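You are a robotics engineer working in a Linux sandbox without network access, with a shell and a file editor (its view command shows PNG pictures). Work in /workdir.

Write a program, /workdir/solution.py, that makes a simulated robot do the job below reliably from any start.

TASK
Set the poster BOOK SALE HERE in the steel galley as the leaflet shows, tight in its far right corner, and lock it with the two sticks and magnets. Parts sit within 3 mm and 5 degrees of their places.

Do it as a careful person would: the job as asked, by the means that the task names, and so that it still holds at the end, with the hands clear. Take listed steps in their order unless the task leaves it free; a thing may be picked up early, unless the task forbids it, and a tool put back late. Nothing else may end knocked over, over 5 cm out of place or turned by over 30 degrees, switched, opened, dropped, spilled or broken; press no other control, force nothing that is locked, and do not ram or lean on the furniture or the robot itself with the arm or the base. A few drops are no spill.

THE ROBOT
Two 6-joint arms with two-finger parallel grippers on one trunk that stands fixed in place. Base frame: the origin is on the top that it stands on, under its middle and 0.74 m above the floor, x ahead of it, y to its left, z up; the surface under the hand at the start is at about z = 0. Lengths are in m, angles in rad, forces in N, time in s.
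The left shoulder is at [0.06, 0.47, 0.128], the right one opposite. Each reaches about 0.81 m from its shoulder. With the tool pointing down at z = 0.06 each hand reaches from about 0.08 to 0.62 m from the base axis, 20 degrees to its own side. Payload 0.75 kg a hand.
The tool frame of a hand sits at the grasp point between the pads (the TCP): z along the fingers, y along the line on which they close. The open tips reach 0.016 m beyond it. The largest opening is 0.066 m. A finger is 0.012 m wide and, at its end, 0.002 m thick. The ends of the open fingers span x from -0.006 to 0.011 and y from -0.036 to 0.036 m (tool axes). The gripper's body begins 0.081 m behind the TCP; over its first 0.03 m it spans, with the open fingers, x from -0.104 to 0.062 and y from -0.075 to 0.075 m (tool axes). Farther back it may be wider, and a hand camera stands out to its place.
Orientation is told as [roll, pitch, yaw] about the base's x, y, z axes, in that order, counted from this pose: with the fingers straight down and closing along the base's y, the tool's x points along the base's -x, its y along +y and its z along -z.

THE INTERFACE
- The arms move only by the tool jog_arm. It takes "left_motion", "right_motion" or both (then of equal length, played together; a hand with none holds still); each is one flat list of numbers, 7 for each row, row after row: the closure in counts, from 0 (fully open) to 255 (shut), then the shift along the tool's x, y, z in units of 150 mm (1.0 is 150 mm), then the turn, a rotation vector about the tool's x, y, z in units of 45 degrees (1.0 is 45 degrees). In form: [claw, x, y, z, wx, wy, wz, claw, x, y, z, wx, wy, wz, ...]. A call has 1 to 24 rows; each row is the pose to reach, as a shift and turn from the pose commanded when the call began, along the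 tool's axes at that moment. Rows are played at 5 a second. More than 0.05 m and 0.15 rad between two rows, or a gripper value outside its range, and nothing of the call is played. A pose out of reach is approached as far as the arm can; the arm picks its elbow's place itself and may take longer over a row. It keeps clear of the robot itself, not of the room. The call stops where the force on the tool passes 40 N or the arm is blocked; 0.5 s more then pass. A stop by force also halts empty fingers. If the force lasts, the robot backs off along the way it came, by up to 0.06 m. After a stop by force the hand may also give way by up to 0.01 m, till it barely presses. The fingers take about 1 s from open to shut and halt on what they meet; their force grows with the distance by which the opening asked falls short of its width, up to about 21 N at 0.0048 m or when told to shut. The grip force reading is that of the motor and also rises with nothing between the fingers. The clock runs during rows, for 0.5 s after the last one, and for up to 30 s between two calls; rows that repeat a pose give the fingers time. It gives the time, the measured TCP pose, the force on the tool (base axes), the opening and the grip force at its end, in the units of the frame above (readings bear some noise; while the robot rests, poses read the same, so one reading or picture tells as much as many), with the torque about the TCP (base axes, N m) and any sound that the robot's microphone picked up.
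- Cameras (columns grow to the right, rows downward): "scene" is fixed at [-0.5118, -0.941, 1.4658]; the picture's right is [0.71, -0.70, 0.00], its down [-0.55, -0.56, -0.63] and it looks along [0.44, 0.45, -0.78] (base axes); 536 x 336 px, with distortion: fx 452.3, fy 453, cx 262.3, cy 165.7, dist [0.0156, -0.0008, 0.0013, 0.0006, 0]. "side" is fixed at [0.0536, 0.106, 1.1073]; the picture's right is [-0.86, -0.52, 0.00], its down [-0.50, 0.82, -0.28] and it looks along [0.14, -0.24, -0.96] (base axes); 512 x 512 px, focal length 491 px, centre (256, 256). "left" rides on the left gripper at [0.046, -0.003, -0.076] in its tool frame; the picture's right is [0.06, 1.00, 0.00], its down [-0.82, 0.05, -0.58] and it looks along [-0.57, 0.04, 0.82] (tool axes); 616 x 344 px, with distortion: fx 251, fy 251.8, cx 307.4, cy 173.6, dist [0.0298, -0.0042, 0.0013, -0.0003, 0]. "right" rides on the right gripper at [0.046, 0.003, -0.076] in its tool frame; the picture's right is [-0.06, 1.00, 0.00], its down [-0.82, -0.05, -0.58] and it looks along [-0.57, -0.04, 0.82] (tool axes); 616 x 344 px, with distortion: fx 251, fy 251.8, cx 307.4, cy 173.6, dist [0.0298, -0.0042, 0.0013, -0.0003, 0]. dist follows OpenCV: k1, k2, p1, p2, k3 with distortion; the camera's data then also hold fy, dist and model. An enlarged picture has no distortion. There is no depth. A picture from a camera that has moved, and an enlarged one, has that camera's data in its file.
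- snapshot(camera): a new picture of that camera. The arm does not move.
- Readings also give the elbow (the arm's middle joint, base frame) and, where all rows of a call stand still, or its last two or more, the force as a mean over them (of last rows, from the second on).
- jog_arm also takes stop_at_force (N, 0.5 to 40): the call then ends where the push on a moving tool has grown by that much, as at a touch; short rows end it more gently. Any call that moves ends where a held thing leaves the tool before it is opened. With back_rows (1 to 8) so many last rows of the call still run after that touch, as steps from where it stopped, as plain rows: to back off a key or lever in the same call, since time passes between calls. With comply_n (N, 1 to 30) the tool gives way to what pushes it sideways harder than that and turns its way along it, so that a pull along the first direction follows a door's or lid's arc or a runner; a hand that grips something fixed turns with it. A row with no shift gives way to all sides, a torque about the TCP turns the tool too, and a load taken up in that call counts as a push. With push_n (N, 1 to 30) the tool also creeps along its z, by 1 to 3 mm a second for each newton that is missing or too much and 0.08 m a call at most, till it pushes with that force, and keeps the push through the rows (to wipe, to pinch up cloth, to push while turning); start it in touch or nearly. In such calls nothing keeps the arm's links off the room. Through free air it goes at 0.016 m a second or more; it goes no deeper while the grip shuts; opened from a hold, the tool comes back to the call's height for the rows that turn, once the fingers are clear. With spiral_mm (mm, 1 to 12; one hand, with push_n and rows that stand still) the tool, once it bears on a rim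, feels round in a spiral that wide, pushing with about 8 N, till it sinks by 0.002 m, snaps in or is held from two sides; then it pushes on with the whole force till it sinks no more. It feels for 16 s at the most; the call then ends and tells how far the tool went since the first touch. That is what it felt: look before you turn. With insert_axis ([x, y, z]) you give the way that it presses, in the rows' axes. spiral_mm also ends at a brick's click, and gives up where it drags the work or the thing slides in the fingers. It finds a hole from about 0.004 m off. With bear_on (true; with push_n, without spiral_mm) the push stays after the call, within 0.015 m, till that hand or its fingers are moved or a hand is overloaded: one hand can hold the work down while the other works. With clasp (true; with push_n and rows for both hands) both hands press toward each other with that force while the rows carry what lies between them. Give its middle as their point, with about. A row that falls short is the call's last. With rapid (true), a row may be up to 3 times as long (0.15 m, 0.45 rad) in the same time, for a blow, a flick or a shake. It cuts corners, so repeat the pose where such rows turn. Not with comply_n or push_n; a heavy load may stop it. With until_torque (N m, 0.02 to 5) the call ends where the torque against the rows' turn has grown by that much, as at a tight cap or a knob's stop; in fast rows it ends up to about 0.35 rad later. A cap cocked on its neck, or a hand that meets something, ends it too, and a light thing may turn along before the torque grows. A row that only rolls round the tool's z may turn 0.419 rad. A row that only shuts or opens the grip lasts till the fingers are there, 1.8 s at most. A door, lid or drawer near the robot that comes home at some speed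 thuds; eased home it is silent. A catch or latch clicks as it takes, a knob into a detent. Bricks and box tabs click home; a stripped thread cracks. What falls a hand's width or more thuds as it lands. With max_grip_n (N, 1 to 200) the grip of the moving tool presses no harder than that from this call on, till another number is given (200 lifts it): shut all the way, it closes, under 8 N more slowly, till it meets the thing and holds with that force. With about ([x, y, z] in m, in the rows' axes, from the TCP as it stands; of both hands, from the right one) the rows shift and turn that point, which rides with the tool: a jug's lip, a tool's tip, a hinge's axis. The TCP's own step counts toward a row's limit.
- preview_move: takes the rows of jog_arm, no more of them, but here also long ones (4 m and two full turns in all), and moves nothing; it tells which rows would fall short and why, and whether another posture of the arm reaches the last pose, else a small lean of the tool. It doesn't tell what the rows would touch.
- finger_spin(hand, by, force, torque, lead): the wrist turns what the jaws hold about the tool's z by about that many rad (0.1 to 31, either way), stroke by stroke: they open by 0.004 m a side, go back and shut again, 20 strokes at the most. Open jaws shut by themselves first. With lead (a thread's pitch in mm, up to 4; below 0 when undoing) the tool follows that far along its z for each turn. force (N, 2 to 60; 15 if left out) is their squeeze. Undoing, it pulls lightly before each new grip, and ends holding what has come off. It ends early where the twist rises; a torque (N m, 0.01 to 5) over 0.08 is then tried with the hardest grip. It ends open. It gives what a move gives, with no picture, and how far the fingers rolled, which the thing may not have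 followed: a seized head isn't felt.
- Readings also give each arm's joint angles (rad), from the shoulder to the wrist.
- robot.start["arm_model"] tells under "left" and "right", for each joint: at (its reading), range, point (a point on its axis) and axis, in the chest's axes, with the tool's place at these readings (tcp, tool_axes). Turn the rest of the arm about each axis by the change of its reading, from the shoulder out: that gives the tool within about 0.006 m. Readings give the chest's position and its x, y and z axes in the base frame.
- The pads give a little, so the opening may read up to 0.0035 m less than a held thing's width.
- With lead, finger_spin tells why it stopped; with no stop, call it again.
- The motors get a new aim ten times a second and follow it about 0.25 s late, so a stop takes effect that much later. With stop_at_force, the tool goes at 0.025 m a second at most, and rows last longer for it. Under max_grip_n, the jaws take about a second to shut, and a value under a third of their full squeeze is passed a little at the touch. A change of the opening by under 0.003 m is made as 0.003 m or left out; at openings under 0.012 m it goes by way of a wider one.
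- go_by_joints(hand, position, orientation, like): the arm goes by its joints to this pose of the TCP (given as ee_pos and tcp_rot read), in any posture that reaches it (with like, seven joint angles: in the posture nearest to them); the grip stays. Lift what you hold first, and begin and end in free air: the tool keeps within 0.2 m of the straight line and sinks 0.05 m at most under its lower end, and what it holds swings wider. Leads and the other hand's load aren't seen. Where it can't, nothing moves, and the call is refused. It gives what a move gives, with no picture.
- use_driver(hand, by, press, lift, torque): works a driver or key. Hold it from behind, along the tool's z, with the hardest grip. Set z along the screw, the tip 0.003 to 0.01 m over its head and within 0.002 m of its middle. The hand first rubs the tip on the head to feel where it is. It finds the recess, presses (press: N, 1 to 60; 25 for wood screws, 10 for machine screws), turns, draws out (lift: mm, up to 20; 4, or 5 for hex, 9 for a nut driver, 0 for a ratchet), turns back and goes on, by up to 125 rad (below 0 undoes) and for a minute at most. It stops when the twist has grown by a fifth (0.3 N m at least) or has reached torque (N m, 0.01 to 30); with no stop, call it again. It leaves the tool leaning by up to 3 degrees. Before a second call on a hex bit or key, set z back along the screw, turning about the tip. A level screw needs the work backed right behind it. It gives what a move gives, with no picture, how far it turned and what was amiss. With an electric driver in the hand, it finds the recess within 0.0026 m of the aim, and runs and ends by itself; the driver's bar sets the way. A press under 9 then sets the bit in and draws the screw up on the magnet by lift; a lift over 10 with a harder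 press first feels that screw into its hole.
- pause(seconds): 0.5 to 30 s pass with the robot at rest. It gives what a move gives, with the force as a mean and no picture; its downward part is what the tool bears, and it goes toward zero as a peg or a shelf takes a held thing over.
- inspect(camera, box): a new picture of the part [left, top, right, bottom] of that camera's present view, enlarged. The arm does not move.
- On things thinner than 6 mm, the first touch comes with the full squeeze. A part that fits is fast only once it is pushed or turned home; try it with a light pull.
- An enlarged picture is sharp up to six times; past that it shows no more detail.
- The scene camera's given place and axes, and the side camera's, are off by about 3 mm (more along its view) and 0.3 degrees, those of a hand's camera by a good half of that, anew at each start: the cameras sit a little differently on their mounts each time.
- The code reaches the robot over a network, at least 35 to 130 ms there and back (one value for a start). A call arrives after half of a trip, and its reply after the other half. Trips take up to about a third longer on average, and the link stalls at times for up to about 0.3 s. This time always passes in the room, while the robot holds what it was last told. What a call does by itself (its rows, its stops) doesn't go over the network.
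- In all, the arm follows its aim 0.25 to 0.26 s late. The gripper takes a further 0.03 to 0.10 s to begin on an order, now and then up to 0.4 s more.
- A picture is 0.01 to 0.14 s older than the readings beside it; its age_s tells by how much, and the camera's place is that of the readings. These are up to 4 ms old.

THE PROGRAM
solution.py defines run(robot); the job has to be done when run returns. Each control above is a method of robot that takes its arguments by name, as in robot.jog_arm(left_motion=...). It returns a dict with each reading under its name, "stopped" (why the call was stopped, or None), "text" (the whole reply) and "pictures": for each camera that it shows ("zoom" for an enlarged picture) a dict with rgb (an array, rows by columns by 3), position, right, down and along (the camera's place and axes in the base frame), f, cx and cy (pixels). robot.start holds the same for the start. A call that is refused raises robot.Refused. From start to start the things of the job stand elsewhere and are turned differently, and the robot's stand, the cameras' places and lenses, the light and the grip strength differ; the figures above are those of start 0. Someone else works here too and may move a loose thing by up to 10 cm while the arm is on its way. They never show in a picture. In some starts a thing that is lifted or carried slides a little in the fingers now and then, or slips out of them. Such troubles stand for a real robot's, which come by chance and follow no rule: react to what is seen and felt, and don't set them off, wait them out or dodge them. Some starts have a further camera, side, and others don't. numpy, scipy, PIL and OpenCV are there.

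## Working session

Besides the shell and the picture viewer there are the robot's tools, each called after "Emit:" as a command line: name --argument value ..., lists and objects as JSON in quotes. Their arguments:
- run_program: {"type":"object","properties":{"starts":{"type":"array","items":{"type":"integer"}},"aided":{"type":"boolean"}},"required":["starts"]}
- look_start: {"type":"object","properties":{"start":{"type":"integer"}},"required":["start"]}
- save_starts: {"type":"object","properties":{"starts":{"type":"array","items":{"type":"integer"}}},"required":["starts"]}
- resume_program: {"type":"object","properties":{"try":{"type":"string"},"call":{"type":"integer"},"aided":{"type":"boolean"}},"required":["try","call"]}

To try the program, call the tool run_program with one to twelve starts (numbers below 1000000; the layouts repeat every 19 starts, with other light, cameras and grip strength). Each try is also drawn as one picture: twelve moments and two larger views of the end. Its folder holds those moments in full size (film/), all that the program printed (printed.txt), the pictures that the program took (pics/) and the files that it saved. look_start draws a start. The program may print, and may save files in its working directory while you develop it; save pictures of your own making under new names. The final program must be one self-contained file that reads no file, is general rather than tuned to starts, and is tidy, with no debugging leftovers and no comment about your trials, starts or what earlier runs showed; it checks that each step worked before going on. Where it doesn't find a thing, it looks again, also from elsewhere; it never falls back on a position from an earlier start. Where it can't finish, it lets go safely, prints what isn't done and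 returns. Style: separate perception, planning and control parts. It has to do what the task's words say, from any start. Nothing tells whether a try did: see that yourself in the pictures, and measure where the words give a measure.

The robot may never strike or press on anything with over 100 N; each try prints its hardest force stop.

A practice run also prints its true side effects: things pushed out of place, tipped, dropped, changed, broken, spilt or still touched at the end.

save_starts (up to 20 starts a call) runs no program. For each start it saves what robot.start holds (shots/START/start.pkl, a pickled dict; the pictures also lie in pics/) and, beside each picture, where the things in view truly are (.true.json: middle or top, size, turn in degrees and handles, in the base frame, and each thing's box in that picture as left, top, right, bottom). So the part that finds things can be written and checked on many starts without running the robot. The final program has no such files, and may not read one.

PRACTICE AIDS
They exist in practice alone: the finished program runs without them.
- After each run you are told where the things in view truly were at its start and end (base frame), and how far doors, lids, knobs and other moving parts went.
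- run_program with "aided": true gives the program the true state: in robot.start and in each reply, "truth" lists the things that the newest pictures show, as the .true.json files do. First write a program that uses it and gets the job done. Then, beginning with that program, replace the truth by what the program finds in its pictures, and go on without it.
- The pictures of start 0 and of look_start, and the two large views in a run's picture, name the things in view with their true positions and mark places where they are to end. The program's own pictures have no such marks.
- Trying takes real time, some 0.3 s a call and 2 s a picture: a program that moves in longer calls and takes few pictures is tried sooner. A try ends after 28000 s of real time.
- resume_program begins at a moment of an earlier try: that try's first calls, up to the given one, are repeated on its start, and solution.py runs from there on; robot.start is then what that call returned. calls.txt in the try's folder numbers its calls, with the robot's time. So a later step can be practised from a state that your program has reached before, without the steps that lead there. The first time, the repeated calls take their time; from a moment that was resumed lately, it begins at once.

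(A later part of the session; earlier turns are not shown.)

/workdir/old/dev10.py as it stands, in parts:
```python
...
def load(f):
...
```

```bash
cd /workdir; cat src/8_job.py; cat build.py dbg/rec.py dbg/full.py dv.py see.py lg.sh
```

```text
# ======================================================================================
# The job
# ======================================================================================

class Stuck(Exception):
    """The job cannot be finished."""


class Job:
    """Looks, does the first step of the leaflet that is not yet right, and looks again."""

    TIGHT, STILL_TIGHT, ALLOWED = 1.2 * MM, 1.9 * MM, 2.6 * MM

    def __init__(self, robot):
        self.arms = [Arm(robot, "right"), Arm(robot, "left")]
        self.scene = Scene()
        self.planner = Planner(self.scene, self.arms)
        self.slots = leaflet_steps()
        self.done = set()
        self.tries = Counter()
        self.carrying = None  # the transfer under way
        self.load = None  # the held part, in the tool frame
        self.looked_from = None  # the hand and the pose of the latest look, while nothing has moved since
        self.approaches = 0

    # ---- moving about and looking

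    def travel(self, arm, goal, gap=None):
        self.looked_from = None
        if arm.command is None:
            arm.take_command()
        if norm(offset(goal, arm.pose) * [1, 1, 0.5, 0.1, 0.1, 0.1]) > 0.08:
            arm.model.local_fix = np.eye(4)
        route = self.planner.route(arm, goal, self.load)
        if route is None:
            raise Interrupted("no route")
        arm.follow(route[:1])  if route[0][2, 3] > arm.pose[2, 3] + 10 * MM else None
        arm.follow(route[1:], gap)

    def park(self, arm):
        home = tool_pose(arm.model.shoulder + [0.2, 0, 0.06], 0, 0)
        if norm(offset(home, arm.pose)[:3]) > 0.04:
            self.travel(arm, home, FULL_GAP)

    def go(self, arm, goal):
        """Brings one hand to a pose, with the other out of its way."""
        self.park(self.arms[1 - self.arms.index(arm)])
        self.travel(arm, goal, None if self.load else FULL_GAP)

    def look(self, arm):
        arm.model.local_fix = np.eye(4)
        view = arm.shoot().view()
        expected = view.T
        if self.load:
            self.scene.measure_load(view, arm.pose, self.load)
        self.scene.observe(view)
        arm.model.local_fix = view.T @ inv(expected)
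        self.looked_from = arm

    def visit(self, arm, viewpoints):
        """Goes to each (point, height, yaw, lean) in turn that the hand can reach."""
        for point, height, yaw, lean in viewpoints:
            pose = self.planner.viewpoint(arm, point, height, yaw * DEG, lean * DEG)
            if pose is not None:
                self.go(arm, pose)
                yield arm

    @staticmethod
    def sweep(arm, x=0.3, facing=-90, height=0.235):
        side = arm.model.side
        return [(np.array([x, side * y]), height, facing * side, -10) for y in np.arange(0.56, -0.05, -0.075)]

    def survey(self):
        """Finds the galley, learns the arms' errors on it, and finds the parts."""
        scene, shots, found = self.scene, {}, {}
        for arm in self.arms:
            shots[arm] = []
            for x in (0.3, 0.42, 0.18):
                shots[arm] += [arm.shoot() for _ in self.visit(arm, self.sweep(arm, x))][::-1]
                found[arm], quality = find_galley(shot.view() for shot in shots[arm])
                if quality > 0.2:
                    break
            else:
                raise Stuck("the galley is not to be seen")
            middle, side = apply(found[arm], [-DEPTH * MM / 2, WIDTH * MM / 2, 0]), arm.model.side
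            around = [(middle, 0.13, -90 * side, 5), (middle + 0.05 * EX, 0.08, -80 * side, 30),
                      (middle + 0.06 * EX, 0.09, 0, 25), (middle, 0.15, 0, -10), (middle, 0.11, 90 * side, -20)]
            shots[arm][3:3] = [arm.shoot() for _ in self.visit(arm, around)]
            tips = [(View(shot.picture, arm.model.mount, shot.gap), shot.gap) for shot in shots[arm][:10]]
            arm.model.mount = shifted(arm.model.mount, measure_mount(tips))
        calibrate(scene, [(shots[arm], found[arm]) for arm in self.arms])
        everything = [shot for arm in self.arms for shot in shots[arm]]
        scene.find_leaflet(shot.view() for shot in everything)
        for shot in everything:
            scene.observe(shot.view())
        scene.lost.clear()

    def search_near(self, part):
        """Looks all round the place from which a part has gone."""
        for arm in sorted(self.arms, key=lambda arm: norm(arm.model.shoulder - part.centre))[:1]:
            ways = [(0, 0, 0.12), (0, 0, 0.2), (-0.08, 0, 0.17), (0, 0.09, 0.17), (0.08, 0, 0.17), (0, -0.09, 0.17)]
            facing = -60 * arm.model.side
            for _ in self.visit(arm, [(part.centre + [dx, dy, 0], height, facing * (i % 2), -5)
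                                      for i, (dx, dy, height) in enumerate(ways)]):
                self.look(arm)
                if part not in self.scene.lost:
                    return
        self.scene.lost.remove(part)

    def search_everywhere(self, kind):
        """Goes over the table again, lower and from elsewhere, till a loose part of that kind shows."""
        for x, facing in ((0.42, -90), (0.18, -90), (0.3, 90), (0.5, 0), (0.3, 0), (0.12, 0)):
            for arm in self.arms:
                for _ in self.visit(arm, self.sweep(arm, x, facing, 0.15)):
                    self.look(arm)
                    if self.loose(kind):
                        return
        raise Stuck(f"no {kind} is to be found")

    # ---- what is to be done next

    def loose(self, kind):
        placed = occupants(self.scene, self.slots).values()
        return [part for part in self.scene.parts if part.kind == kind and part not in placed]

    def next_plan(self):
        """A plan for the first slot that is not right; None when all are."""
        filled = occupants(self.scene, self.slots)
        for slot in self.slots:
            part = filled.get(slot)
            if part is None:
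                return slot, self.fetch_plan(slot)
            slack = [looseness(self.scene, slot, part, direction) for direction in slot.tight]
            d = misfit(self.scene, slot, part)
            pushes = self.tries[slot, "push"]
            limit = self.ALLOWED if pushes >= 4 else self.STILL_TIGHT if slot in self.done else self.TIGHT
            astray = len(slot.tight) == 1 and norm(np.cross(slot.tight[0], d[:3] * [1, 1, 0])) > limit + 0.6 * MM
            if astray or (max(slack) > limit and pushes >= 7):
                return slot, self.planner.transfer([part], slot)
            if max(slack) > limit:
                return slot, self.planner.push(slot, slot.tight[np.argmax(slack)], filled)
            self.done.add(slot)
        return None, None

    def fetch_plan(self, slot):
        self.done.discard(slot)
        if not self.loose(slot.kind):
            self.search_everywhere(slot.kind)
        return self.planner.transfer(self.loose(slot.kind), slot)

    # ---- doing it

    def pick(self, plan):
        arm, part = plan.arm, plan.part
        arm.descend(part.T @ plan.grasp.T, plan.hover, plan.gap)
        arm.grip(0)
        if not -5 * MM < arm.gap - plan.grasp.width < 3 * MM:
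            arm.grip(plan.gap)
            raise Interrupted("the grasp missed")
        miss = arm.miss(part.T @ plan.grasp.T) @ arm.pose[:3, :3]
        self.load = Body(part.kind, shifted(inv(plan.grasp.T), -miss * [1, 0, 1]))
        self.carrying = plan
        self.scene.parts.remove(part)
        arm.follow([plan.hover])

    def deliver(self):
        """Carries the held part over its place, looks at both, and sets it down."""
        plan, load, arm = self.carrying, self.load, self.carrying.arm
        for attempt in range(4):
            landing = self.planner.landing_of(arm, load, plan)
            if attempt and norm(offset(landing.hover, arm.pose) * [1, 1, 0.5, 0.1, 0.1, 0.1]) < 15 * MM:
                break
            self.go(arm, landing.hover)
            self.check_load()
            self.look(arm)
        arm.descend(landing.low, landing.hover)
        self.check_load()
        home = shifted(landing.rest @ inv(load.T), 2 * MM * landing.slide)
        arm.follow([shifted(home, 2.5 * MM * EZ), shifted(home, -2 * MM * EZ)], force=landing.slide - EZ, pace=6 * MM)
        self.let_go(landing.rest, landing.gap)
        self.withdraw(arm)

    def check_load(self):
        if self.carrying.arm.gap < self.carrying.grasp.width - 5.5 * MM:
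            raise Interrupted("the part has slipped out")

    def let_go(self, T, gap):
        part, arm = self.carrying.part, self.carrying.arm
        part.T, part.cov = T, spread(2, 0.5, 1, 2)
        self.scene.parts.append(part)
        self.carrying = self.load = None
        arm.grip(gap)

    def push(self, slot, plan):
        arm = plan.arm
        arm.descend(plan.start, plan.hover, plan.gap)
        force = min(1 + self.tries[slot, "push"], 4) + 5 * any(each.kind == "magnet" for each in plan.parts)
        arm.follow([shifted(plan.end, 2 * MM * plan.direction)], force=force * plan.direction, pace=7 * MM)
        for each, part in plan.parts.items():
            along = self.scene.galley.T[:3, :3] @ misfit(self.scene, each, part)[:3] @ plan.direction
            part.T, part.cov = shifted(part.T, -along * plan.direction), spread(2, 0.5, 1, 3)
        self.withdraw(arm, -6 * MM * plan.direction)

    def withdraw(self, arm, back=np.zeros(3)):
        """Lifts the hand off the work, opens it and looks at the result."""
        clear = shifted(arm.pose, back)
        arm.follow([clear, shifted(clear, 25 * MM * EZ), shifted(clear, HOVER * EZ)])
        arm.grip(FULL_GAP)
        self.look(arm)

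    def step(self):
        """Does one thing toward the goal; tells whether the goal is reached."""
        if self.load:
            self.deliver()
            return False
        if self.scene.lost:
            self.search_near(self.scene.lost[0])
            return False
        slot, plan = self.next_plan()
        if slot is None:
            return True
        if plan is None or self.tries[slot, "all"] > 30:
            raise Stuck(f"no way was found to set {slot.name}")
        near = norm(offset(plan.hover, plan.arm.pose) * [1, 1, 0.5, 0.1, 0.1, 0.1]) < 25 * MM
        if not (near and self.looked_from is plan.arm):
            self.approaches += 1
            self.tries[slot, "all"] += self.approaches > 3
            self.go(plan.arm, plan.hover)
            self.look(plan.arm)
            return False
        self.approaches, self.looked_from = 0, None
        self.tries[slot, "all"] += 1
        try:
            if isinstance(plan, Push):
                self.tries[slot, "push"] += 1
                self.push(slot, plan)
            else:
                self.tries[slot, "push"] = 0
                self.pick(plan)
        except Interrupted:
            self.planner.failures.append(plan.hover)
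            raise
        return False

    def recover(self):
        """After a setback: brings the hands up, and finds out what they hold and what has changed."""
        for arm in self.arms:
            low = arm.pose[2, 3] < 0.06
            if arm.command is None:
                arm.take_command()
            elif low:
                arm.follow([shifted(arm.pose, HOVER * EZ)])
            holder = self.carrying and self.carrying.arm is arm
            if holder and arm.gap < self.carrying.grasp.width - 5.5 * MM:
                self.carrying.part.T = arm.pose @ self.load.T
                self.scene.lose(self.carrying.part)
                self.carrying = self.load = None
            elif holder or not low:
                continue
            arm.grip(FULL_GAP)
            self.look(arm)

    def work(self):
        for arm in self.arms:
            arm.take_command()
        self.survey()
        setbacks, shaken = 0, False
        while setbacks < 40:
            try:
                if shaken:
                    self.recover()
                shaken = False
                if self.step():
                    return
            except Interrupted as reason:
                print("Setback:", reason)
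                setbacks, shaken = setbacks + 1, True
        raise Stuck("too many setbacks")


def run(robot):
    job = Job(robot)
    try:
        job.work()
        print("The poster is set and locked.")
    except (Stuck, Interrupted) as reason:
        print(f"Stopped: {reason}. Not done:", ", ".join(slot.name for slot in job.slots if slot not in job.done))
    for arm in job.arms:
        job.park(arm)
import glob,sys,os
src=''.join(open(f).read() for f in sorted(glob.glob('/workdir/src/[0-9]*.py')))
open('/workdir/prog.py','w').write(src)
if len(sys.argv)>1:
    if sys.argv[1]=='final': open('/workdir/solution.py','w').write(src)
    else: open('/workdir/solution.py','w').write(src+'\n\n'+''.join(open('/workdir/dbg/'+a+'.py').read() for a in sys.argv[1:]))
import os as _os, pickle as _pk, time as _time, traceback as _tb
np.set_printoptions(precision=1, suppress=True, linewidth=200)
class Recorder:
    def __init__(s, robot):
        s.r=robot; s.Refused=robot.Refused; s.start=robot.start; s.f=open('calls.pkl','wb'); s.n=0; s.npic=0; s.t=0
        _pk.dump({k:v for k,v in robot.start.items() if k!='pictures'}|{'pictures':{c:{k:v for k,v in p.items() if k!='rgb'} for c,p in robot.start['pictures'].items()}},s.f)
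    def __getattr__(s, name):
        def call(**kw):
            s.n+=1
            try: r=getattr(s.r,name)(**kw)
            except s.Refused as e:
                _pk.dump((name,kw,str(e)),s.f); raise
            s.t=r.get('t',s.t)
            c={k:v for k,v in r.items() if k!='pictures'}
            c['pictures']={cam:{k:v for k,v in p.items() if k!='rgb'}|{'sum':int(p['rgb'].sum())} for cam,p in (r.get('pictures') or {}).items()}
            s.npic+=len(c['pictures'])
            _pk.dump((name,kw,c),s.f); s.f.flush()
            return r
        return call
REC=None
LOG=open('log.txt','w') if 'runs' in _os.getcwd() else None
def say(*a):
    print(f'[{REC.n} p{REC.npic} t{REC.t:.0f}]' if REC else '',*a,file=LOG,flush=True)
_run=run
def run(robot):
    global REC
    REC=Recorder(robot); t0=_time.time()
    try: _run(REC)
    except Exception: _tb.print_exc(); print(_tb.format_exc()[-900:])
    print('wall %.0f cpu %.0f calls %d pics %d'%(_time.time()-t0,_time.process_time(),REC.n,REC.npic))
_follow=Arm.follow
def follow(s,poses,gap=None,force=None,pace=0.042):
    d=offset(poses[-1],s.pose)
    _follow(s,poses,gap,force,pace)
    say('   follow',s.hand[0],d[:3]*1e3,'to',apply(poses[-1],FINGERTIP)*1e3,'miss',s.miss(poses[-1])*1e3,'rot %.1f'%(norm(offset(poses[-1],s.pose)[3:])/DEG),'F' if force is not None else '','gap %.1f'%(s.gap*1e3))
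Arm.follow=follow
LOOKS=open('looks.pkl','wb') if LOG else None
def desc(p): return '%s(%s y%.0f t%.0f s%.2f b%.1f)'%(p.kind,' '.join('%.0f'%v for v in p.centre*1e3),yaw_of(p.T)/DEG,tilt_of(p.T)/DEG,p.score,p.belief)
def pack(p): return (p.kind,p.T,p.cov,p.belief,p.score)
_look=Job.look
def look(s,arm):
    sc=s.scene; before=list(sc.parts); t=_time.process_time()
    state=dict(pic=REC.npic,hand=arm.hand,parts=[pack(p) for p in sc.parts],galley=sc.galley.T,board=sc.board.T,leaflet=[(l.T,l.shape.boxes[0]) for l in sc.leaflet],load=s.load and pack(s.load),errors=arm.model.errors,mount=arm.model.mount,read_mount=arm.model.read_mount,gap=arm.gap)
    if LOOKS: _pk.dump(state,LOOKS); LOOKS.flush()
    L=s.load and s.load.T
    _look(s,arm)
    F=arm.model.local_fix; tip=apply(arm.pose,FINGERTIP)
    say('  look',arm.hand[0],'fix',(apply(F,tip)-tip)*1e3,'%.1f'%(norm(logm(F[:3,:3]))/DEG),'cpu %.1f'%(_time.process_time()-t),
        ('load %s %s s%.2f'%(offset(s.load.T,L)[:3]*1e3,offset(s.load.T,L)[3:]/DEG,s.load.score)) if s.load else '',
        *['GONE '+desc(p) for p in before if p not in sc.parts],*['NEW '+desc(p) for p in sc.parts if p not in before],
        '|',*['%s %.1f %.1f %.1f s%.2f;'%(k.kind[:4],*misfit(sc,k,p)[:2]*1e3,misfit(sc,k,p)[5]/DEG,p.score) for k,p in list(occupants(sc,s.slots).items())[-4:]])
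Job.look=look
_np=Job.next_plan
def next_plan(s):
    t=_time.process_time(); slot,p=_np(s); t='cpu %.1f'%(_time.process_time()-t)
    if p is None: say('plan',slot and slot.name,None)
    elif isinstance(p,Push): say('plan',slot.name,'PUSH',p.arm.hand,'cost %.1f'%p.cost,p.direction,'gap %.0f lean %.0f'%(p.gap*1e3,np.arccos(-p.start[2,2])/DEG),[k.kind for k in p.parts],t)
    else: say('plan',slot.name,'FETCH' if p.tight else 'RELAY',p.arm.hand,'cost %.1f'%p.cost,desc(p.part),'w %.0f gap %.0f lean %.0f'%(p.grasp.width*1e3,p.gap*1e3,np.arcsin(-p.grasp.T[2,0])/DEG),t)
    return slot,p
Job.next_plan=next_plan
_survey=Job.survey
def survey(s):
    _survey(s); say('galley',s.scene.galley.centre*1e3,*[desc(p) for p in s.scene.parts])
Job.survey=survey
_rec=Job.recover
def recover(s):
    say('RECOVER',repr(getattr(s,'why',None))); _rec(s)
Job.recover=recover
_step=Job.step
def step(s):
    try: return _step(s)
    except Interrupted as e: s.why=str(e)[:200]; raise
Job.step=step
_grip=Arm.grip
def grip(s,gap):
    _grip(s,gap); say('   grip %.0f -> %.1f'%(gap*1e3,s.gap*1e3))
Arm.grip=grip
import os
os.environ['OPENBLAS_NUM_THREADS']='1'
import subprocess,pickle,json,time,sys
subprocess.run(['python','/workdir/build.py'])
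from prog import *
import prog
from tools import mosaic
np.set_printoptions(precision=2,suppress=True,linewidth=170)
def truth(s): return json.load(open(f'/workdir/shots/{s%19}/pics/000_side.true.json'))['things']
def kind_of(n):
    return n.split()[1].upper() if 'block' in n else 'strip' if 'strip' in n else 'side stick' if 'side' in n else 'foot stick' if 'foot' in n else 'magnet' if 'magnet' in n else None
def draw(view,bodies,others=(),scale=2,tint=True):
    im=cv2.resize(np.clip(view.rgb[:,:,::-1]*1.25,0,255).astype(np.uint8),None,fx=scale,fy=scale,interpolation=cv2.INTER_CUBIC)
    if tint: im[cv2.resize(view.free,None,fx=scale,fy=scale,interpolation=cv2.INTER_NEAREST)==0,0]=90
    if not bodies: return im
    e=expected_edges(view,bodies,list(others))
    if len(e.owner):
        d,w,t=match_edges(view,e,3)
        hit=(np.minimum(w*2,1)*np.exp(-0.5*d**2)).max(1)
        for u,h in zip(e.pixels,hit): cv2.circle(im,tuple(((u+.5)*scale*8-4).astype(int).tolist()),int(5+1.5*scale),(0,255,0) if h>.5 else (0,0,255),-1,cv2.LINE_AA,3)
    for b in bodies:
        if b.kind in SHAPES: cv2.putText(im,b.kind[:5],tuple((view.project(b.centre)*scale+[8,-8]).astype(int).tolist()),0,0.25*scale+.1,(255,255,255),1)
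    return im
import glob
def load_calls(d):
    f=open(d+'/calls.pkl','rb'); start=pickle.load(f); calls=[]
    while True:
        try: calls.append(pickle.load(f))
        except EOFError: break
    files=sorted(glob.glob(d+'/pics/*.png'))
    files=[x for x in files if x.endswith(('_left.png','_right.png'))]
    n=sum(len(c[2]['pictures']) for c in calls if isinstance(c[2],dict))
    files=files[len(files)-n:] if len(files)>=n else files
    i=0
    for c in calls:
        if isinstance(c[2],dict):
            for p in c[2]['pictures'].values(): p['file']=files[i] if i<len(files) else None; i+=1
    return start,calls
def with_rgb(p):
    p=dict(p); p['rgb']=cv2.imread(p['file'])[:,:,::-1].copy(); assert int(p['rgb'].sum())==p['sum']; return p
class End(BaseException): pass
class Replay:
    class Refused(Exception): pass
    def __init__(s,d,until=10**9,strict=True): s.start,s.calls=load_calls(d); s.n=0; s.until=until; s.npic=0; s.t=0; s.strict=strict
    def __getattr__(s,name):
        def call(**kw):
            while not s.strict and s.n<len(s.calls) and name=='snapshot' and s.calls[s.n][0]!=name: s.n+=1
            if s.n>=min(s.until,len(s.calls)): raise End()
            if s.calls[s.n][0]!=name:
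                if s.strict: print('diverged at',s.n); raise End()
                return s.last
            n,k,r=s.calls[s.n]; s.n+=1
            if isinstance(r,str): raise s.Refused(r)
            r=dict(r); r['pictures']={c:with_rgb(p) for c,p in r['pictures'].items()}; s.npic+=len(r['pictures'])
            if name!='snapshot': s.last=r; s.t=r['t']
            return r
        return call
def compare(scene,s,verbose=False):
    T=[t for t in truth(s) if kind_of(t['name'])]; used=[]; errs=[]; out=[]
    for t in T:
        k=kind_of(t['name']); c=[p for p in scene.parts if p.kind==k and norm(p.centre-t['centre'])<0.03]
        if not c: out.append(f"MISSING {k} {t['centre']} tilt {t['tilt']}"); continue
        p=min(c,key=lambda p:norm(p.centre-t['centre'])); used.append(p); per=360 if k in GLYPHS and k!='O' else 180
        dy=(yaw_of(p.T)/DEG-t['yaw']+per/2)%per-per/2; e=(p.centre-t['centre'])*1e3; errs.append(np.r_[e,dy if abs(dy)<90 else 0])
        if verbose or norm(e)>9 or abs(dy)>6 or abs(tilt_of(p.T)/DEG-t['tilt'])>4: out.append(f"{k} e={e.round(1)} dyaw={dy:.0f} tilt {tilt_of(p.T)/DEG:.0f}/{t['tilt']} sc {p.score:.2f}")
    errs=np.array(errs)
    print(s,'mean',errs.mean(0),'sd',errs.std(0),'extra',[(p.kind,(p.centre*1e3).round().astype(int).tolist(),round(tilt_of(p.T)/DEG)) for p in scene.parts if p not in used]); 
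    for o in out: print('    ',o)
def load_looks(d):
    start,calls=load_calls(d); pics=[p for c in calls if isinstance(c[2],dict) for p in c[2]['pictures'].values()]
    f=open(d+'/looks.pkl','rb'); L={}
    while True:
        try: l=pickle.load(f)
        except EOFError: break
        if l['pic']<len(pics): l['picture']=pics[l['pic']]; l['start']=start; L[l['pic']+1]=l
    return L
def unpack(t):
    b=Body(t[0],t[1],t[2]); b.belief=t[3]; b.score=t[4]; return b
def restore(l):
    sc=Scene(); sc.set_galley(l['galley']); sc.board.T=l['board']; sc.parts=[unpack(t) for t in l['parts']]
    sc.leaflet=[Body('leaflet',T,shape=Shape(TABLE,[b/MM])) for T,b in l['leaflet']]
    m=ArmModel(l['hand'],l['start']); m.errors=l['errors']; m.mount=l['mount']; m.read_mount=l['read_mount']
    pic=with_rgb(l['picture']); q=m.solve(camera_pose(pic)@inv(m.read_mount))
    return sc,Shot(pic,m,q,l['gap']),l['load'] and unpack(l['load'])
def redo(l):
    sc,shot,load=restore(l); v=shot.view(); tool=shot.model.true_pose(shot.q); extra=[]
    if load: 
        free=v.free.copy(); sc.measure_load(v,tool,load)
    sc.observe(v)
    if load: v.free=free; extra=[Body(load.kind,v.T@inv(shot.model.mount)@load.T)]
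    return sc,v,extra
def desc(p): return '%s(%s y%.0f t%.0f s%.2f b%.1f)'%(p.kind,' '.join('%.0f'%v for v in p.centre*1e3),yaw_of(p.T)/DEG,tilt_of(p.T)/DEG,p.score,p.belief)
def occ(sc): return ' '.join('%s %.1f %.1f %.1f s%.2f;'%(k.kind[:4],*misfit(sc,k,p)[:2]*1e3,misfit(sc,k,p)[5]/DEG,p.score) for k,p in occupants(sc,leaflet_steps()).items())
# see.py rundir n[:x0,y0,x1,y1] ...   env RAW=1 adds the raw crop, S=scale, C=cols
from dv import *
L=load_looks(glob.glob('runs/'+sys.argv[1])[0]); ims=[]; S=float(os.environ.get('S',1.5))
for a in sys.argv[2:]:
    n,*c=a.split(':'); sc,v,extra=redo(L[int(n)]); print(n,occ(sc))
    sc_=int(np.ceil(S)); 
    for bodies in ([[]] if os.environ.get('RAW') else [])+([] if os.environ.get('RAW')=='only' else [[sc.galley,sc.board]+[p for p in sc.parts if v.share_seen(p)>0.05]+extra]):
        im=draw(v,bodies,[sc.chocks()],sc_,tint=not c)
        if c: x0,y0,x1,y1=[int(u)*sc_ for u in c[0].split(',')]; im=im[y0:y1,x0:x1]
        im=cv2.resize(im,None,fx=S/sc_,fy=S/sc_,interpolation=cv2.INTER_AREA); cv2.putText(im,n,(4,16),0,.6,(255,255,0),2); ims.append(im)
mosaic(ims,int(os.environ.get('C',2)),'tmp/a.png')
#!/bin/bash
# lg.sh run from to : condensed log
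grep -v "follow\|grip" runs/$1/log.txt | sed 's/ cpu [0-9.]*//; s/ t[0-9]*\]/]/; s/letter //; s/  */ /g' | awk -v a=$2 -v b=$3 '{n=substr($2,2)+0; if(n>=a&&n<=b)print}' | cut -c1-${4:-230}
```

View /workdir/start0/pics/000_side.png

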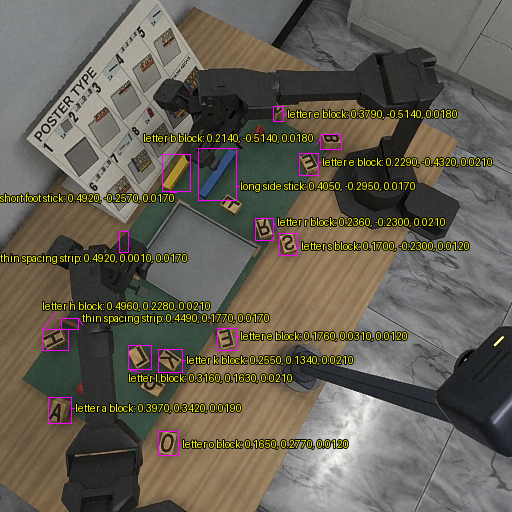

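```bash
cd /workdir; ls runs; ./lg.sh 009_start0 0 82 200; cat shots/0/pics/000_side.true.json | python -c "
import json,sys
d=json.load(sys.stdin)
for t in d['things']: print({k:v for k,v in t.items() if k!='box'})
print([k for k in d])"
```

```text
002_start5
003_start5
004_start1
005_start0
005_start1
005_start2
005_start3
005_start4
005_start5
006_start10
006_start14
006_start9
007_start10
007_start14
008_start0
008_start1
008_start2
008_start3
009_start0
009_start3
009_start4
[60 p28] galley [ 432.8 -184. 13. ] E(170 29 12 y-133 t0 s0.72 b0.0) strip(444 174 17 y7 t4 s0.87 b1.3) magnet(366 273 22 y-171 t0 s0.92 b0.0) strip(487 -2 17 y108 t2 s0.97 b1.8) F(327 -246 21 y-94 t0
[60 p28] plan 1 (B) of BOOK FETCH right cost 0.8 B(206 -517 18 y-50 t17 s0.93 b0.0) w 42 gap 65 lean -0
[63 p29] look r fix [-1.2 0.9 -0.6] 0.1 |
[63 p29] plan 1 (B) of BOOK FETCH right cost 0.0 B(206 -517 18 y-50 t17 s0.94 b0.0) w 42 gap 65 lean -0
[69 p30] look r fix [-0.2 2.6 0.4] 0.7 load [ 0.3 -0.1 0.8] [0.1 0.1 0. ] s0.68 |
[76 p31] look r fix [-0.1 2.2 -0.3] 0.1 | B -11.2 -0.1 0.1 s0.82;
[76 p31] plan 1 (B) of BOOK PUSH right cost 1.8 [ 1. -0. 0.] gap 0 lean 26 ['B']
[78 p32] look r fix [-1.5 -0.5 -2. ] 0.2 | B -10.9 -0.1 0.0 s0.73;
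[78 p32] plan 1 (B) of BOOK PUSH right cost 1.0 [ 1. -0. 0.] gap 0 lean 26 ['B']
[84 p33] look r fix [-1.2 -0.3 -1.6] 0.3 | B 0.7 0.5 0.0 s0.76;
[84 p33] plan 2 (O) of BOOK FETCH right cost 0.8 O(479 -435 20 y-83 t0 s0.71 b0.0) w 42 gap 66 lean -0
[86 p34] look r fix [ 0.9 -1.5 -1.7] 0.2 | B 0.7 0.5 0.0 s0.76;
[86 p34] plan 2 (O) of BOOK FETCH right cost 0.0 O(480 -438 19 y-83 t0 s0.98 b0.0) w 42 gap 66 lean -0
[92 p35] look r fix [-0.4 1.9 0.2] 0.4 load [ 1.5 -0. 0.1] [-0.6 -0.2 -0.2] s0.88 | B 0.7 0.5 0.0 s0.76;
[99 p36] look r fix [0.1 1.8 0. ] 0.3 | B 0.0 -0.4 0.2 s0.75; O -13.4 -0.3 0.2 s0.96;
[99 p36] plan 2 (O) of BOOK PUSH right cost 0.8 [ 1. -0. 0.] gap 16 lean 26 ['O']
[101 p37] look r fix [-1.5 -0.6 -1.9] 0.2 | B 0.3 -0.3 -0.1 s0.51; O -13.0 -0.1 -0.0 s0.80;
[101 p37] plan 2 (O) of BOOK PUSH right cost 0.0 [ 1. -0. 0.] gap 16 lean 26 ['O']
[107 p38] look r fix [-1.7 -0.2 -1.3] 0.3 GONE B(413 -169 25 y-90 t0 s0.44 b0.0) NEW B(414 -170 23 y-90 t2 s0.56 b0.0) | B 2.4 -0.7 0.2 s0.56; O 0.8 0.3 -0.1 s0.84;
[107 p38] plan 3 (O) of BOOK FETCH left cost 3.9 O(159 275 11 y19 t0 s0.70 b0.0) w 42 gap 66 lean 42
[110 p39] look l fix [-1.1 -2.1 -0.7] 0.8 | B 2.4 -0.7 0.2 s0.56; O 0.8 0.3 -0.1 s0.84;
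[110 p39] plan 3 (O) of BOOK FETCH left cost 3.2 O(161 275 12 y20 t0 s0.50 b0.0) w 42 gap 66 lean 42
[116 p40] look l fix [-1.4 0.9 -1.2] 0.4 load [ 4.7 1.9 -10.1] [0.2 2.7 0.9] s0.46 | B 2.4 -0.7 0.2 s0.56; O 0.8 0.3 -0.1 s0.84;
[121 p40] RECOVER "something is in the hand's way"
[124 p41] look l fix [-1.8 0.6 -1.5] 0.4 load [-7.3 -0. 0.9] [-0.2 31.1 0.3] s0.54 GONE O(412 -139 25 y-90 t0 s0.30 b0.0) | B 4.2 -0.9 -0.1 s0.89;
[127 p42] look l fix [ 1.4 -1.9 -0.5] 0.3 load [-4.9 -0. 6.2] [ 0.1 -17.5 -0.6] s0.50 | B 2.2 -1.6 0.3 s0.64;
[130 p43] look l fix [-0.1 -0.7 -0.4] 0.6 load [-6.7 0.1 2.7] [ 0.2 -2.2 -0. ] s0.46 GONE B(413 -169 24 y-89 t0 s0.40 b0.0) |
[135 p43] RECOVER "something is in the hand's way"
[138 p44] look l fix [ 0. -0.3 -0.3] 0.5 load [14.4 -1.4 -1. ] [-0.8 3. -0.2] s0.65 |
[142 p45] look l fix [-2.6 1.6 -1.6] 0.4 load [-0. -0.6 0.2] [-0.2 0.2 0.2] s0.61 |
[145 p46] look l fix [-0.5 -0.5 -0.4] 0.6 load [4.4 0.2 3.3] [ 0.3 2.9 -0.1] s0.72 |
[148 p47] look l fix [-1.9 1.5 -1.9] 0.5 load [-3.1 0. -3.6] [-0.1 0.6 0.1] s0.72 |
[156 p48] look l fix [-3. 0.2 -1.3] 0.6 | O -21.1 5.9 0.3 s0.10;
[160 p49] look r fix [-1.3 0.7 1. ] 0.2 NEW B(411 -169 27 y-90 t3 s0.78 b0.0) | B -0.4 0.2 -0.2 s0.78; O -20.2 7.9 2.4 s0.29;
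[162 p50] look r fix [-0.3 -0.2 0.1] 0.1 GONE O(391 -104 25 y-89 t0 s0.33 b0.0) | B -0.1 -0.2 0.1 s0.78;
[164 p51] look r fix [-1.6 0.9 0.1] 0.1 NEW O(415 -139 21 y-91 t7 s0.82 b0.0) | B 0.0 -0.1 -0.0 s0.63;
[166 p52] look r fix [-1.2 0.8 0.3] 0.2 NEW O(392 -106 30 y-91 t42 s0.62 b0.0) | B -0.7 -0.3 -0.2 s0.82; O 0.6 -0.3 0.5 s0.85;
[166 p52] plan 3 (O) of BOOK FETCH right cost 2.7 O(392 -106 30 y-91 t42 s0.62 b0.0) w 42 gap 58 lean 28
[168 p53] look r fix [ 0.5 -0.2 0.6] 0.1 | B -0.7 -0.3 -0.2 s0.82; O 0.1 -0.0 0.5 s0.86;
[168 p53] plan 3 (O) of BOOK FETCH right cost 1.9 O(391 -105 31 y-90 t37 s0.85 b0.0) w 42 gap 59 lean 28
[175 p54] look r fix [ 0.2 -1.9 -0.3] 0.3 load [ 0.6 -0.1 -0.3] [-0.1 -2.6 -0.2] s0.63 | B -0.7 -0.3 -0.2 s0.82; O 0.1 -0.0 0.5 s0.86;
[183 p55] look r fix [ 0.4 -0.8 -0.8] 0.1 | B -0.7 -0.3 -0.2 s0.82; O 0.1 -0.0 0.5 s0.86; O -15.7 0.2 0.2 s0.76;
[183 p55] plan 3 (O) of BOOK PUSH right cost 0.8 [ 1. -0. 0.] gap 16 lean 26 ['O']
[185 p56] look r fix [-1.5 -0.2 -1.6] 0.2 | B -0.1 -0.3 0.4 s0.50; O 0.2 -0.1 -0.1 s0.78; O -15.2 0.1 0.2 s0.81;
[185 p56] plan 3 (O) of BOOK PUSH right cost 0.0 [ 1. -0. 0.] gap 16 lean 26 ['O']
[192 p57] look r fix [-1.3 0. -1.4] 0.3 | B 0.4 -0.6 0.4 s0.53; O 0.3 -0.0 -0.7 s0.82; O 0.8 0.2 -0.0 s0.83;
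[192 p57] plan 4 (K) of BOOK FETCH right cost 2.7 K(248 131 20 y-93 t0 s0.67 b0.0) w 42 gap 66 lean 28
[194 p58] look r fix [-0.1 -0.1 -1.5] 0.2 | B 0.4 -0.6 0.4 s0.53; O 0.3 -0.0 -0.7 s0.82; O 0.8 0.2 -0.0 s0.83;
[194 p58] plan 4 (K) of BOOK FETCH right cost 1.9 K(249 132 21 y-93 t0 s0.78 b0.0) w 42 gap 64 lean 28
[200 p59] look r fix [ 0.2 -1.3 -0.5] 0.2 load [ 0.2 -0.1 0.5] [-0. 0.1 -0. ] s0.66 | B 0.4 -0.6 0.4 s0.53; O 0.3 -0.0 -0.7 s0.82; O 0.8 0.2 -0.0 s0.83;
[207 p60] look r fix [ 0.2 -1. -0.8] 0.2 | B 0.4 -0.6 0.4 s0.53; O 0.3 -0.0 -0.7 s0.82; O 0.8 0.2 -0.0 s0.83; K -12.5 0.6 0.1 s0.68;
[207 p60] plan 4 (K) of BOOK PUSH right cost 0.8 [ 1. -0. 0.] gap 16 lean 26 ['K']
[209 p61] look r fix [-1.5 -0.2 -1.5] 0.2 | B 0.3 -0.2 1.1 s0.62; O 0.0 0.2 -1.0 s0.64; O 0.7 0.1 -0.1 s0.79; K -11.8 0.5 -0.0 s0.84;
[209 p61] plan 4 (K) of BOOK PUSH right cost 0.1 [ 1. -0. 0.] gap 16 lean 26 ['K']
[215 p62] look r fix [-1.3 0.2 -1.3] 0.2 | B 0.5 -0.2 1.0 s0.42; O 0.4 -0.3 -1.4 s0.69; O 0.9 0.1 0.5 s0.82; K 0.8 0.3 -0.0 s0.89;
[215 p62] plan the strip after BOOK FETCH left cost 4.2 strip(487 -1 16 y108 t2 s0.99 b2.0) w 8 gap 31 lean 35
[218 p63] look l fix [-1.8 -0.2 -0.4] 0.4 | B 0.5 -0.2 1.0 s0.42; O 0.4 -0.3 -1.4 s0.69; O 0.9 0.1 0.5 s0.82; K 0.8 0.3 -0.0 s0.89;
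[218 p63] plan the strip after BOOK FETCH left cost 3.5 strip(487 -2 17 y108 t2 s0.91 b2.0) w 8 gap 30 lean 35
[226 p64] look l fix [-1. 2.2 -1.3] 0.4 load [-1.1 0.1 -0.6] [-0.3 0. 0.1] s0.85 | B 0.8 1.0 0.1 s0.41; O 0.5 -2.5 -0.6 s0.52; O 0.9 -1.3 0.9 s0.45; K 0.7 1.6 0.0 s0.57;
[235 p65] look l fix [-0.6 1.2 -1.6] 0.6 | O 0.5 -3.2 0.4 s0.53; O 0.7 0.3 0.1 s0.60; K 0.7 0.3 0.2 s0.61; stri -17.8 0.8 -0.8 s0.97;
[235 p65] plan the strip after BOOK PUSH right cost 0.8 [ 1. -0. 0.] gap 60 lean 26 ['strip']
[238 p66] look r fix [-1.3 -0.5 -1.7] 0.2 | O 0.6 -0.4 -0.3 s0.70; O 1.1 -0.2 -0.1 s0.73; K 1.3 -0.1 0.1 s0.78; stri -17.7 -0.3 -1.0 s0.70;
[238 p66] plan the strip after BOOK PUSH right cost 0.0 [ 1. -0. 0.] gap 60 lean 26 ['strip']
[244 p67] look r fix [-1. -0.2 -1.7] 0.3 | O 1.1 -0.0 -0.7 s0.80; O 1.2 0.1 -0.1 s0.82; K 1.2 0.2 -0.1 s0.77; stri 0.8 -0.1 -0.1 s0.64;
[244 p67] plan 1 (S) of SALE FETCH right cost 0.8 S(161 -234 7 y-134 t14 s0.63 b0.0) w 42 gap 66 lean -0
[247 p68] look r fix [ 0.1 0.4 -3.1] 0.1 | O 1.1 -0.0 -0.7 s0.80; O 1.2 0.1 -0.1 s0.82; K 1.2 0.2 -0.1 s0.77; stri 0.8 -0.1 -0.1 s0.64;
[247 p68] plan 1 (S) of SALE FETCH right cost 0.3 S(164 -231 11 y46 t9 s0.65 b0.5) w 42 gap 66 lean -0
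[254 p69] look r fix [ 0.7 -0.5 -0.2] 0.4 load [ 0.4 -0.1 1.2] [ 1.4 -9.3 0.1] s0.84 | O 1.4 -0.1 -0.3 s0.43; O 1.2 0.1 -0.1 s0.82; K 0.8 0.5 -0.1 s0.70; stri 0.9 -0.4 -0.1 s0.71;
[256 p70] look r fix [ 0.8 -0.8 -0.1] 0.3 load [ 0. -0. -0.1] [ 0.1 -0.2 0. ] s0.86 | O 1.4 -0.1 -0.3 s0.43; O 1.2 0.1 -0.1 s0.82; K 0.7 0.5 0.2 s0.69; stri 1.1 -0.5 0.4 s0.76;
[263 p71] look r fix [ 0.3 -0.8 -0. ] 0.2 | O 0.4 0.3 0.2 s0.91; K 0.6 0.4 -0.0 s0.78; stri 0.8 -0.3 0.2 s0.72; S -11.3 0.2 -0.1 s0.94;
[263 p71] plan 1 (S) of SALE PUSH right cost 1.8 [ 1. -0. 0.] gap 0 lean 26 ['S']
[265 p72] look r fix [-1.7 -0.5 -2.3] 0.2 | O 0.8 0.5 0.5 s0.81; K 0.6 0.4 -0.0 s0.78; stri 0.3 -0.2 -0.1 s0.58; S -11.1 0.5 0.3 s0.72;
[265 p72] plan 1 (S) of SALE PUSH right cost 1.0 [ 1. -0. 0.] gap 0 lean 26 ['S']
[272 p73] look r fix [-1.7 -0.5 -2.2] 0.2 | O 1.1 0.3 -0.1 s0.79; K 0.6 0.4 -0.0 s0.78; stri 0.5 -0.2 -0.3 s0.56; S 0.7 0.4 0.3 s0.74;
[272 p73] plan 2 (A) of SALE RELAY left cost 5.1 A(391 340 22 y-168 t19 s0.79 b0.0) w 42 gap 66 lean -0
[275 p74] look l fix [-0.6 -0.5 -1.3] 0.2 | O 1.1 0.3 -0.1 s0.79; K 0.6 0.4 -0.0 s0.78; stri 0.5 -0.2 -0.3 s0.56; S 0.7 0.4 0.3 s0.74;
[275 p74] plan 2 (A) of SALE RELAY left cost 4.3 A(392 341 19 y-168 t19 s0.95 b0.0) w 42 gap 66 lean -0
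[281 p75] look l fix [ 0.1 0.3 -1.7] 0.3 load [-0.5 0.2 0.4] [-0.4 0.3 0. ] s0.75 | O 1.1 0.3 -0.1 s0.79; K 0.6 0.4 -0.0 s0.78; stri 0.5 -0.2 -0.3 s0.56; S 0.7 0.4 0.3 s0.74;
[288 p76] look l fix [ 0.5 -0.4 -0.1] 0.4 | O 1.1 0.3 -0.1 s0.79; K 0.6 0.4 -0.0 s0.78; stri 0.5 -0.2 -0.3 s0.56; S 0.7 0.4 0.3 s0.74;
[288 p76] plan 2 (A) of SALE FETCH right cost 1.3 A(279 60 20 y-90 t0 s0.94 b0.0) w 42 gap 66 lean 14
[291 p77] look r fix [-0.3 -0.4 -1.3] 0.1 | O 1.1 0.3 -0.1 s0.79; K 0.6 0.4 -0.0 s0.78; stri 0.5 -0.2 -0.3 s0.56; S 0.7 0.4 0.3 s0.74;
[291 p77] plan 2 (A) of SALE FETCH right cost 0.5 A(278 60 20 y-90 t0 s0.91 b0.0) w 42 gap 66 lean 14
[298 p78] look r fix [ 0.5 -0.9 -0.9] 0.2 load [ 0.6 -0.1 0.4] [ 0.1 -0.1 0.2] s0.65 | O 0.8 0.4 0.5 s0.77; K 0.6 0.4 -0.0 s0.78; stri 0.9 -0.3 1.0 s0.40; S 0.5 0.4 0.2 s0.96;
[305 p79] look r fix [ 0.4 -0.9 -0.9] 0.2 | O 0.6 0.4 0.7 s0.80; K 0.5 0.6 0.2 s0.76; S -0.0 0.0 0.1 s0.94; A -11.5 0.1 0.1 s0.89;
[305 p79] plan the strip after BOOK FETCH right cost 9.0 strip(384 -133 34 y89 t5 s0.91 b2.0) w 8 gap 14 lean 7
[307 p80] look r fix [ 0.5 -0.4 -0.3] 0.2 | O 0.3 0.5 0.1 s0.90; K 0.3 0.6 -0.1 s0.76; S -0.2 0.0 -0.1 s0.81; A -11.9 0.2 0.4 s0.84;
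[307 p80] plan the strip after BOOK FETCH right cost 15.3 strip(386 -132 32 y90 t2 s0.94 b2.0) w 8 gap 14 lean -0
[314 p80] RECOVER 'the grasp missed'
[317 p81] look r fix [ 0.7 -0.8 -0.4] 0.3 | O 0.3 0.1 0.0 s0.81; K 0.4 0.3 -0.3 s0.71; S -2.0 -0.2 0.2 s0.82; A -11.5 -0.1 0.0 s0.80;
[317 p81] plan the strip after BOOK FETCH right cost 1.4 strip(385 -130 42 y90 t14 s0.77 b2.0) w 8 gap 22 lean -0
[320 p82] look r fix [-0.7 2.9 -0.4] 0.1 | O 0.2 0.2 0.2 s0.94; K 0.4 0.3 -0.3 s0.71; S -2.3 -0.2 0.2 s0.86; A -11.8 -0.0 0.0 s0.82;
[320 p82] plan the strip after BOOK FETCH right cost 0.9 strip(385 -123 38 y91 t17 s0.55 b2.0) w 8 gap 19 lean -7
[325 p82] RECOVER 'the grasp missed'
{'name': 'letter b block', 'centre': [0.214, -0.514, 0.018], 'size': [0.03, 0.042, 0.023], 'yaw': -48.0, 'tilt': 17, 'foot_top_z': [0.0, 0.037]}
{'name': 'letter o block', 'centre': [0.165, 0.277, 0.012], 'size': [0.03, 0.042, 0.023], 'yaw': -160.0, 'tilt': 0, 'foot_top_z': [0.0, 0.023]}
{'name': 'letter o block', 'centre': [0.486, -0.431, 0.021], 'size': [0.03, 0.042, 0.023], 'yaw': 97.0, 'tilt': 0, 'foot_top_z': [0.009, 0.032]}
{'name': 'letter k block', 'centre': [0.255, 0.134, 0.021], 'size': [0.03, 0.042, 0.023], 'yaw': -93.0, 'tilt': 0, 'foot_top_z': [0.009, 0.032]}
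{'name': 'thin spacing strip', 'centre': [0.492, 0.001, 0.017], 'size': [0.12, 0.008, 0.016], 'yaw': -72.0, 'tilt': 0, 'foot_top_z': [0.009, 0.025]}
{'name': 'letter s block', 'centre': [0.17, -0.23, 0.012], 'size': [0.03, 0.042, 0.023], 'yaw': 46.0, 'tilt': 0, 'foot_top_z': [0.0, 0.023]}
{'name': 'letter a block', 'centre': [0.397, 0.342, 0.019], 'size': [0.03, 0.042, 0.023], 'yaw': -168.0, 'tilt': 19, 'foot_top_z': [0.0, 0.038]}
{'name': 'letter l block', 'centre': [0.316, 0.163, 0.021], 'size': [0.03, 0.042, 0.023], 'yaw': -116.0, 'tilt': 0, 'foot_top_z': [0.009, 0.032]}
{'name': 'letter e block', 'centre': [0.176, 0.031, 0.012], 'size': [0.03, 0.042, 0.023], 'yaw': -133.0, 'tilt': 0, 'foot_top_z': [0.0, 0.023]}
{'name': 'thin spacing strip', 'centre': [0.449, 0.177, 0.017], 'size': [0.12, 0.008, 0.016], 'yaw': -172.0, 'tilt': 0, 'foot_top_z': [0.009, 0.025]}
{'name': 'letter h block', 'centre': [0.496, 0.228, 0.021], 'size': [0.03, 0.042, 0.023], 'yaw': 149.0, 'tilt': 0, 'foot_top_z': [0.009, 0.032]}
{'name': 'letter e block', 'centre': [0.229, -0.432, 0.021], 'size': [0.03, 0.042, 0.023], 'yaw': -124.0, 'tilt': 0, 'foot_top_z': [0.009, 0.032]}
{'name': 'letter r block', 'centre': [0.236, -0.23, 0.021], 'size': [0.03, 0.042, 0.023], 'yaw': 49.0, 'tilt': 0, 'foot_top_z': [0.009, 0.032]}
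{'name': 'letter e block', 'centre': [0.379, -0.514, 0.018], 'size': [0.03, 0.042, 0.023], 'yaw': 84.0, 'tilt': 25, 'foot_top_z': [0.0, 0.035]}
{'name': 'long side stick', 'centre': [0.405, -0.295, 0.017], 'size': [0.14, 0.02, 0.016], 'yaw': -90.0, 'tilt': 0, 'foot_top_z': [0.009, 0.025]}
{'name': 'short foot stick', 'centre': [0.492, -0.257, 0.017], 'size': [0.118, 0.02, 0.016], 'yaw': -89.0, 'tilt': 0, 'foot_top_z': [0.009, 0.025]}
['time_s', 'things']
```

```bash
cd /workdir; S=1.5 C=2 python see.py 009_start0 38 62 64 78 79 40
```

```text
38 B 2.4 -0.7 0.2 s0.56; O 0.8 0.3 -0.1 s0.84;
62 B 0.5 -0.2 1.0 s0.42; O 0.4 -0.3 -1.4 s0.69; O 0.9 0.1 0.5 s0.82; K 0.8 0.3 -0.0 s0.89;
64 B 0.8 1.0 0.1 s0.41; O 0.5 -2.5 -0.6 s0.52; O 0.9 -1.3 0.9 s0.45; K 0.7 1.6 0.0 s0.57;
78 B 0.8 0.1 -0.0 s0.83; O 0.8 0.1 -0.1 s0.86; O 0.8 0.4 0.5 s0.77; K 0.6 0.4 -0.0 s0.78; stri 0.9 -0.3 1.0 s0.40; S 0.5 0.4 0.2 s0.96;
79 B 0.7 0.1 -0.0 s0.79; O 0.7 0.1 -0.1 s0.82; O 0.6 0.4 0.7 s0.80; K 0.5 0.6 0.2 s0.76; S -0.0 0.0 0.1 s0.94; A -11.5 0.1 0.1 s0.89;
40 B 2.4 -0.7 0.2 s0.56; O 0.8 0.3 -0.1 s0.84;
```

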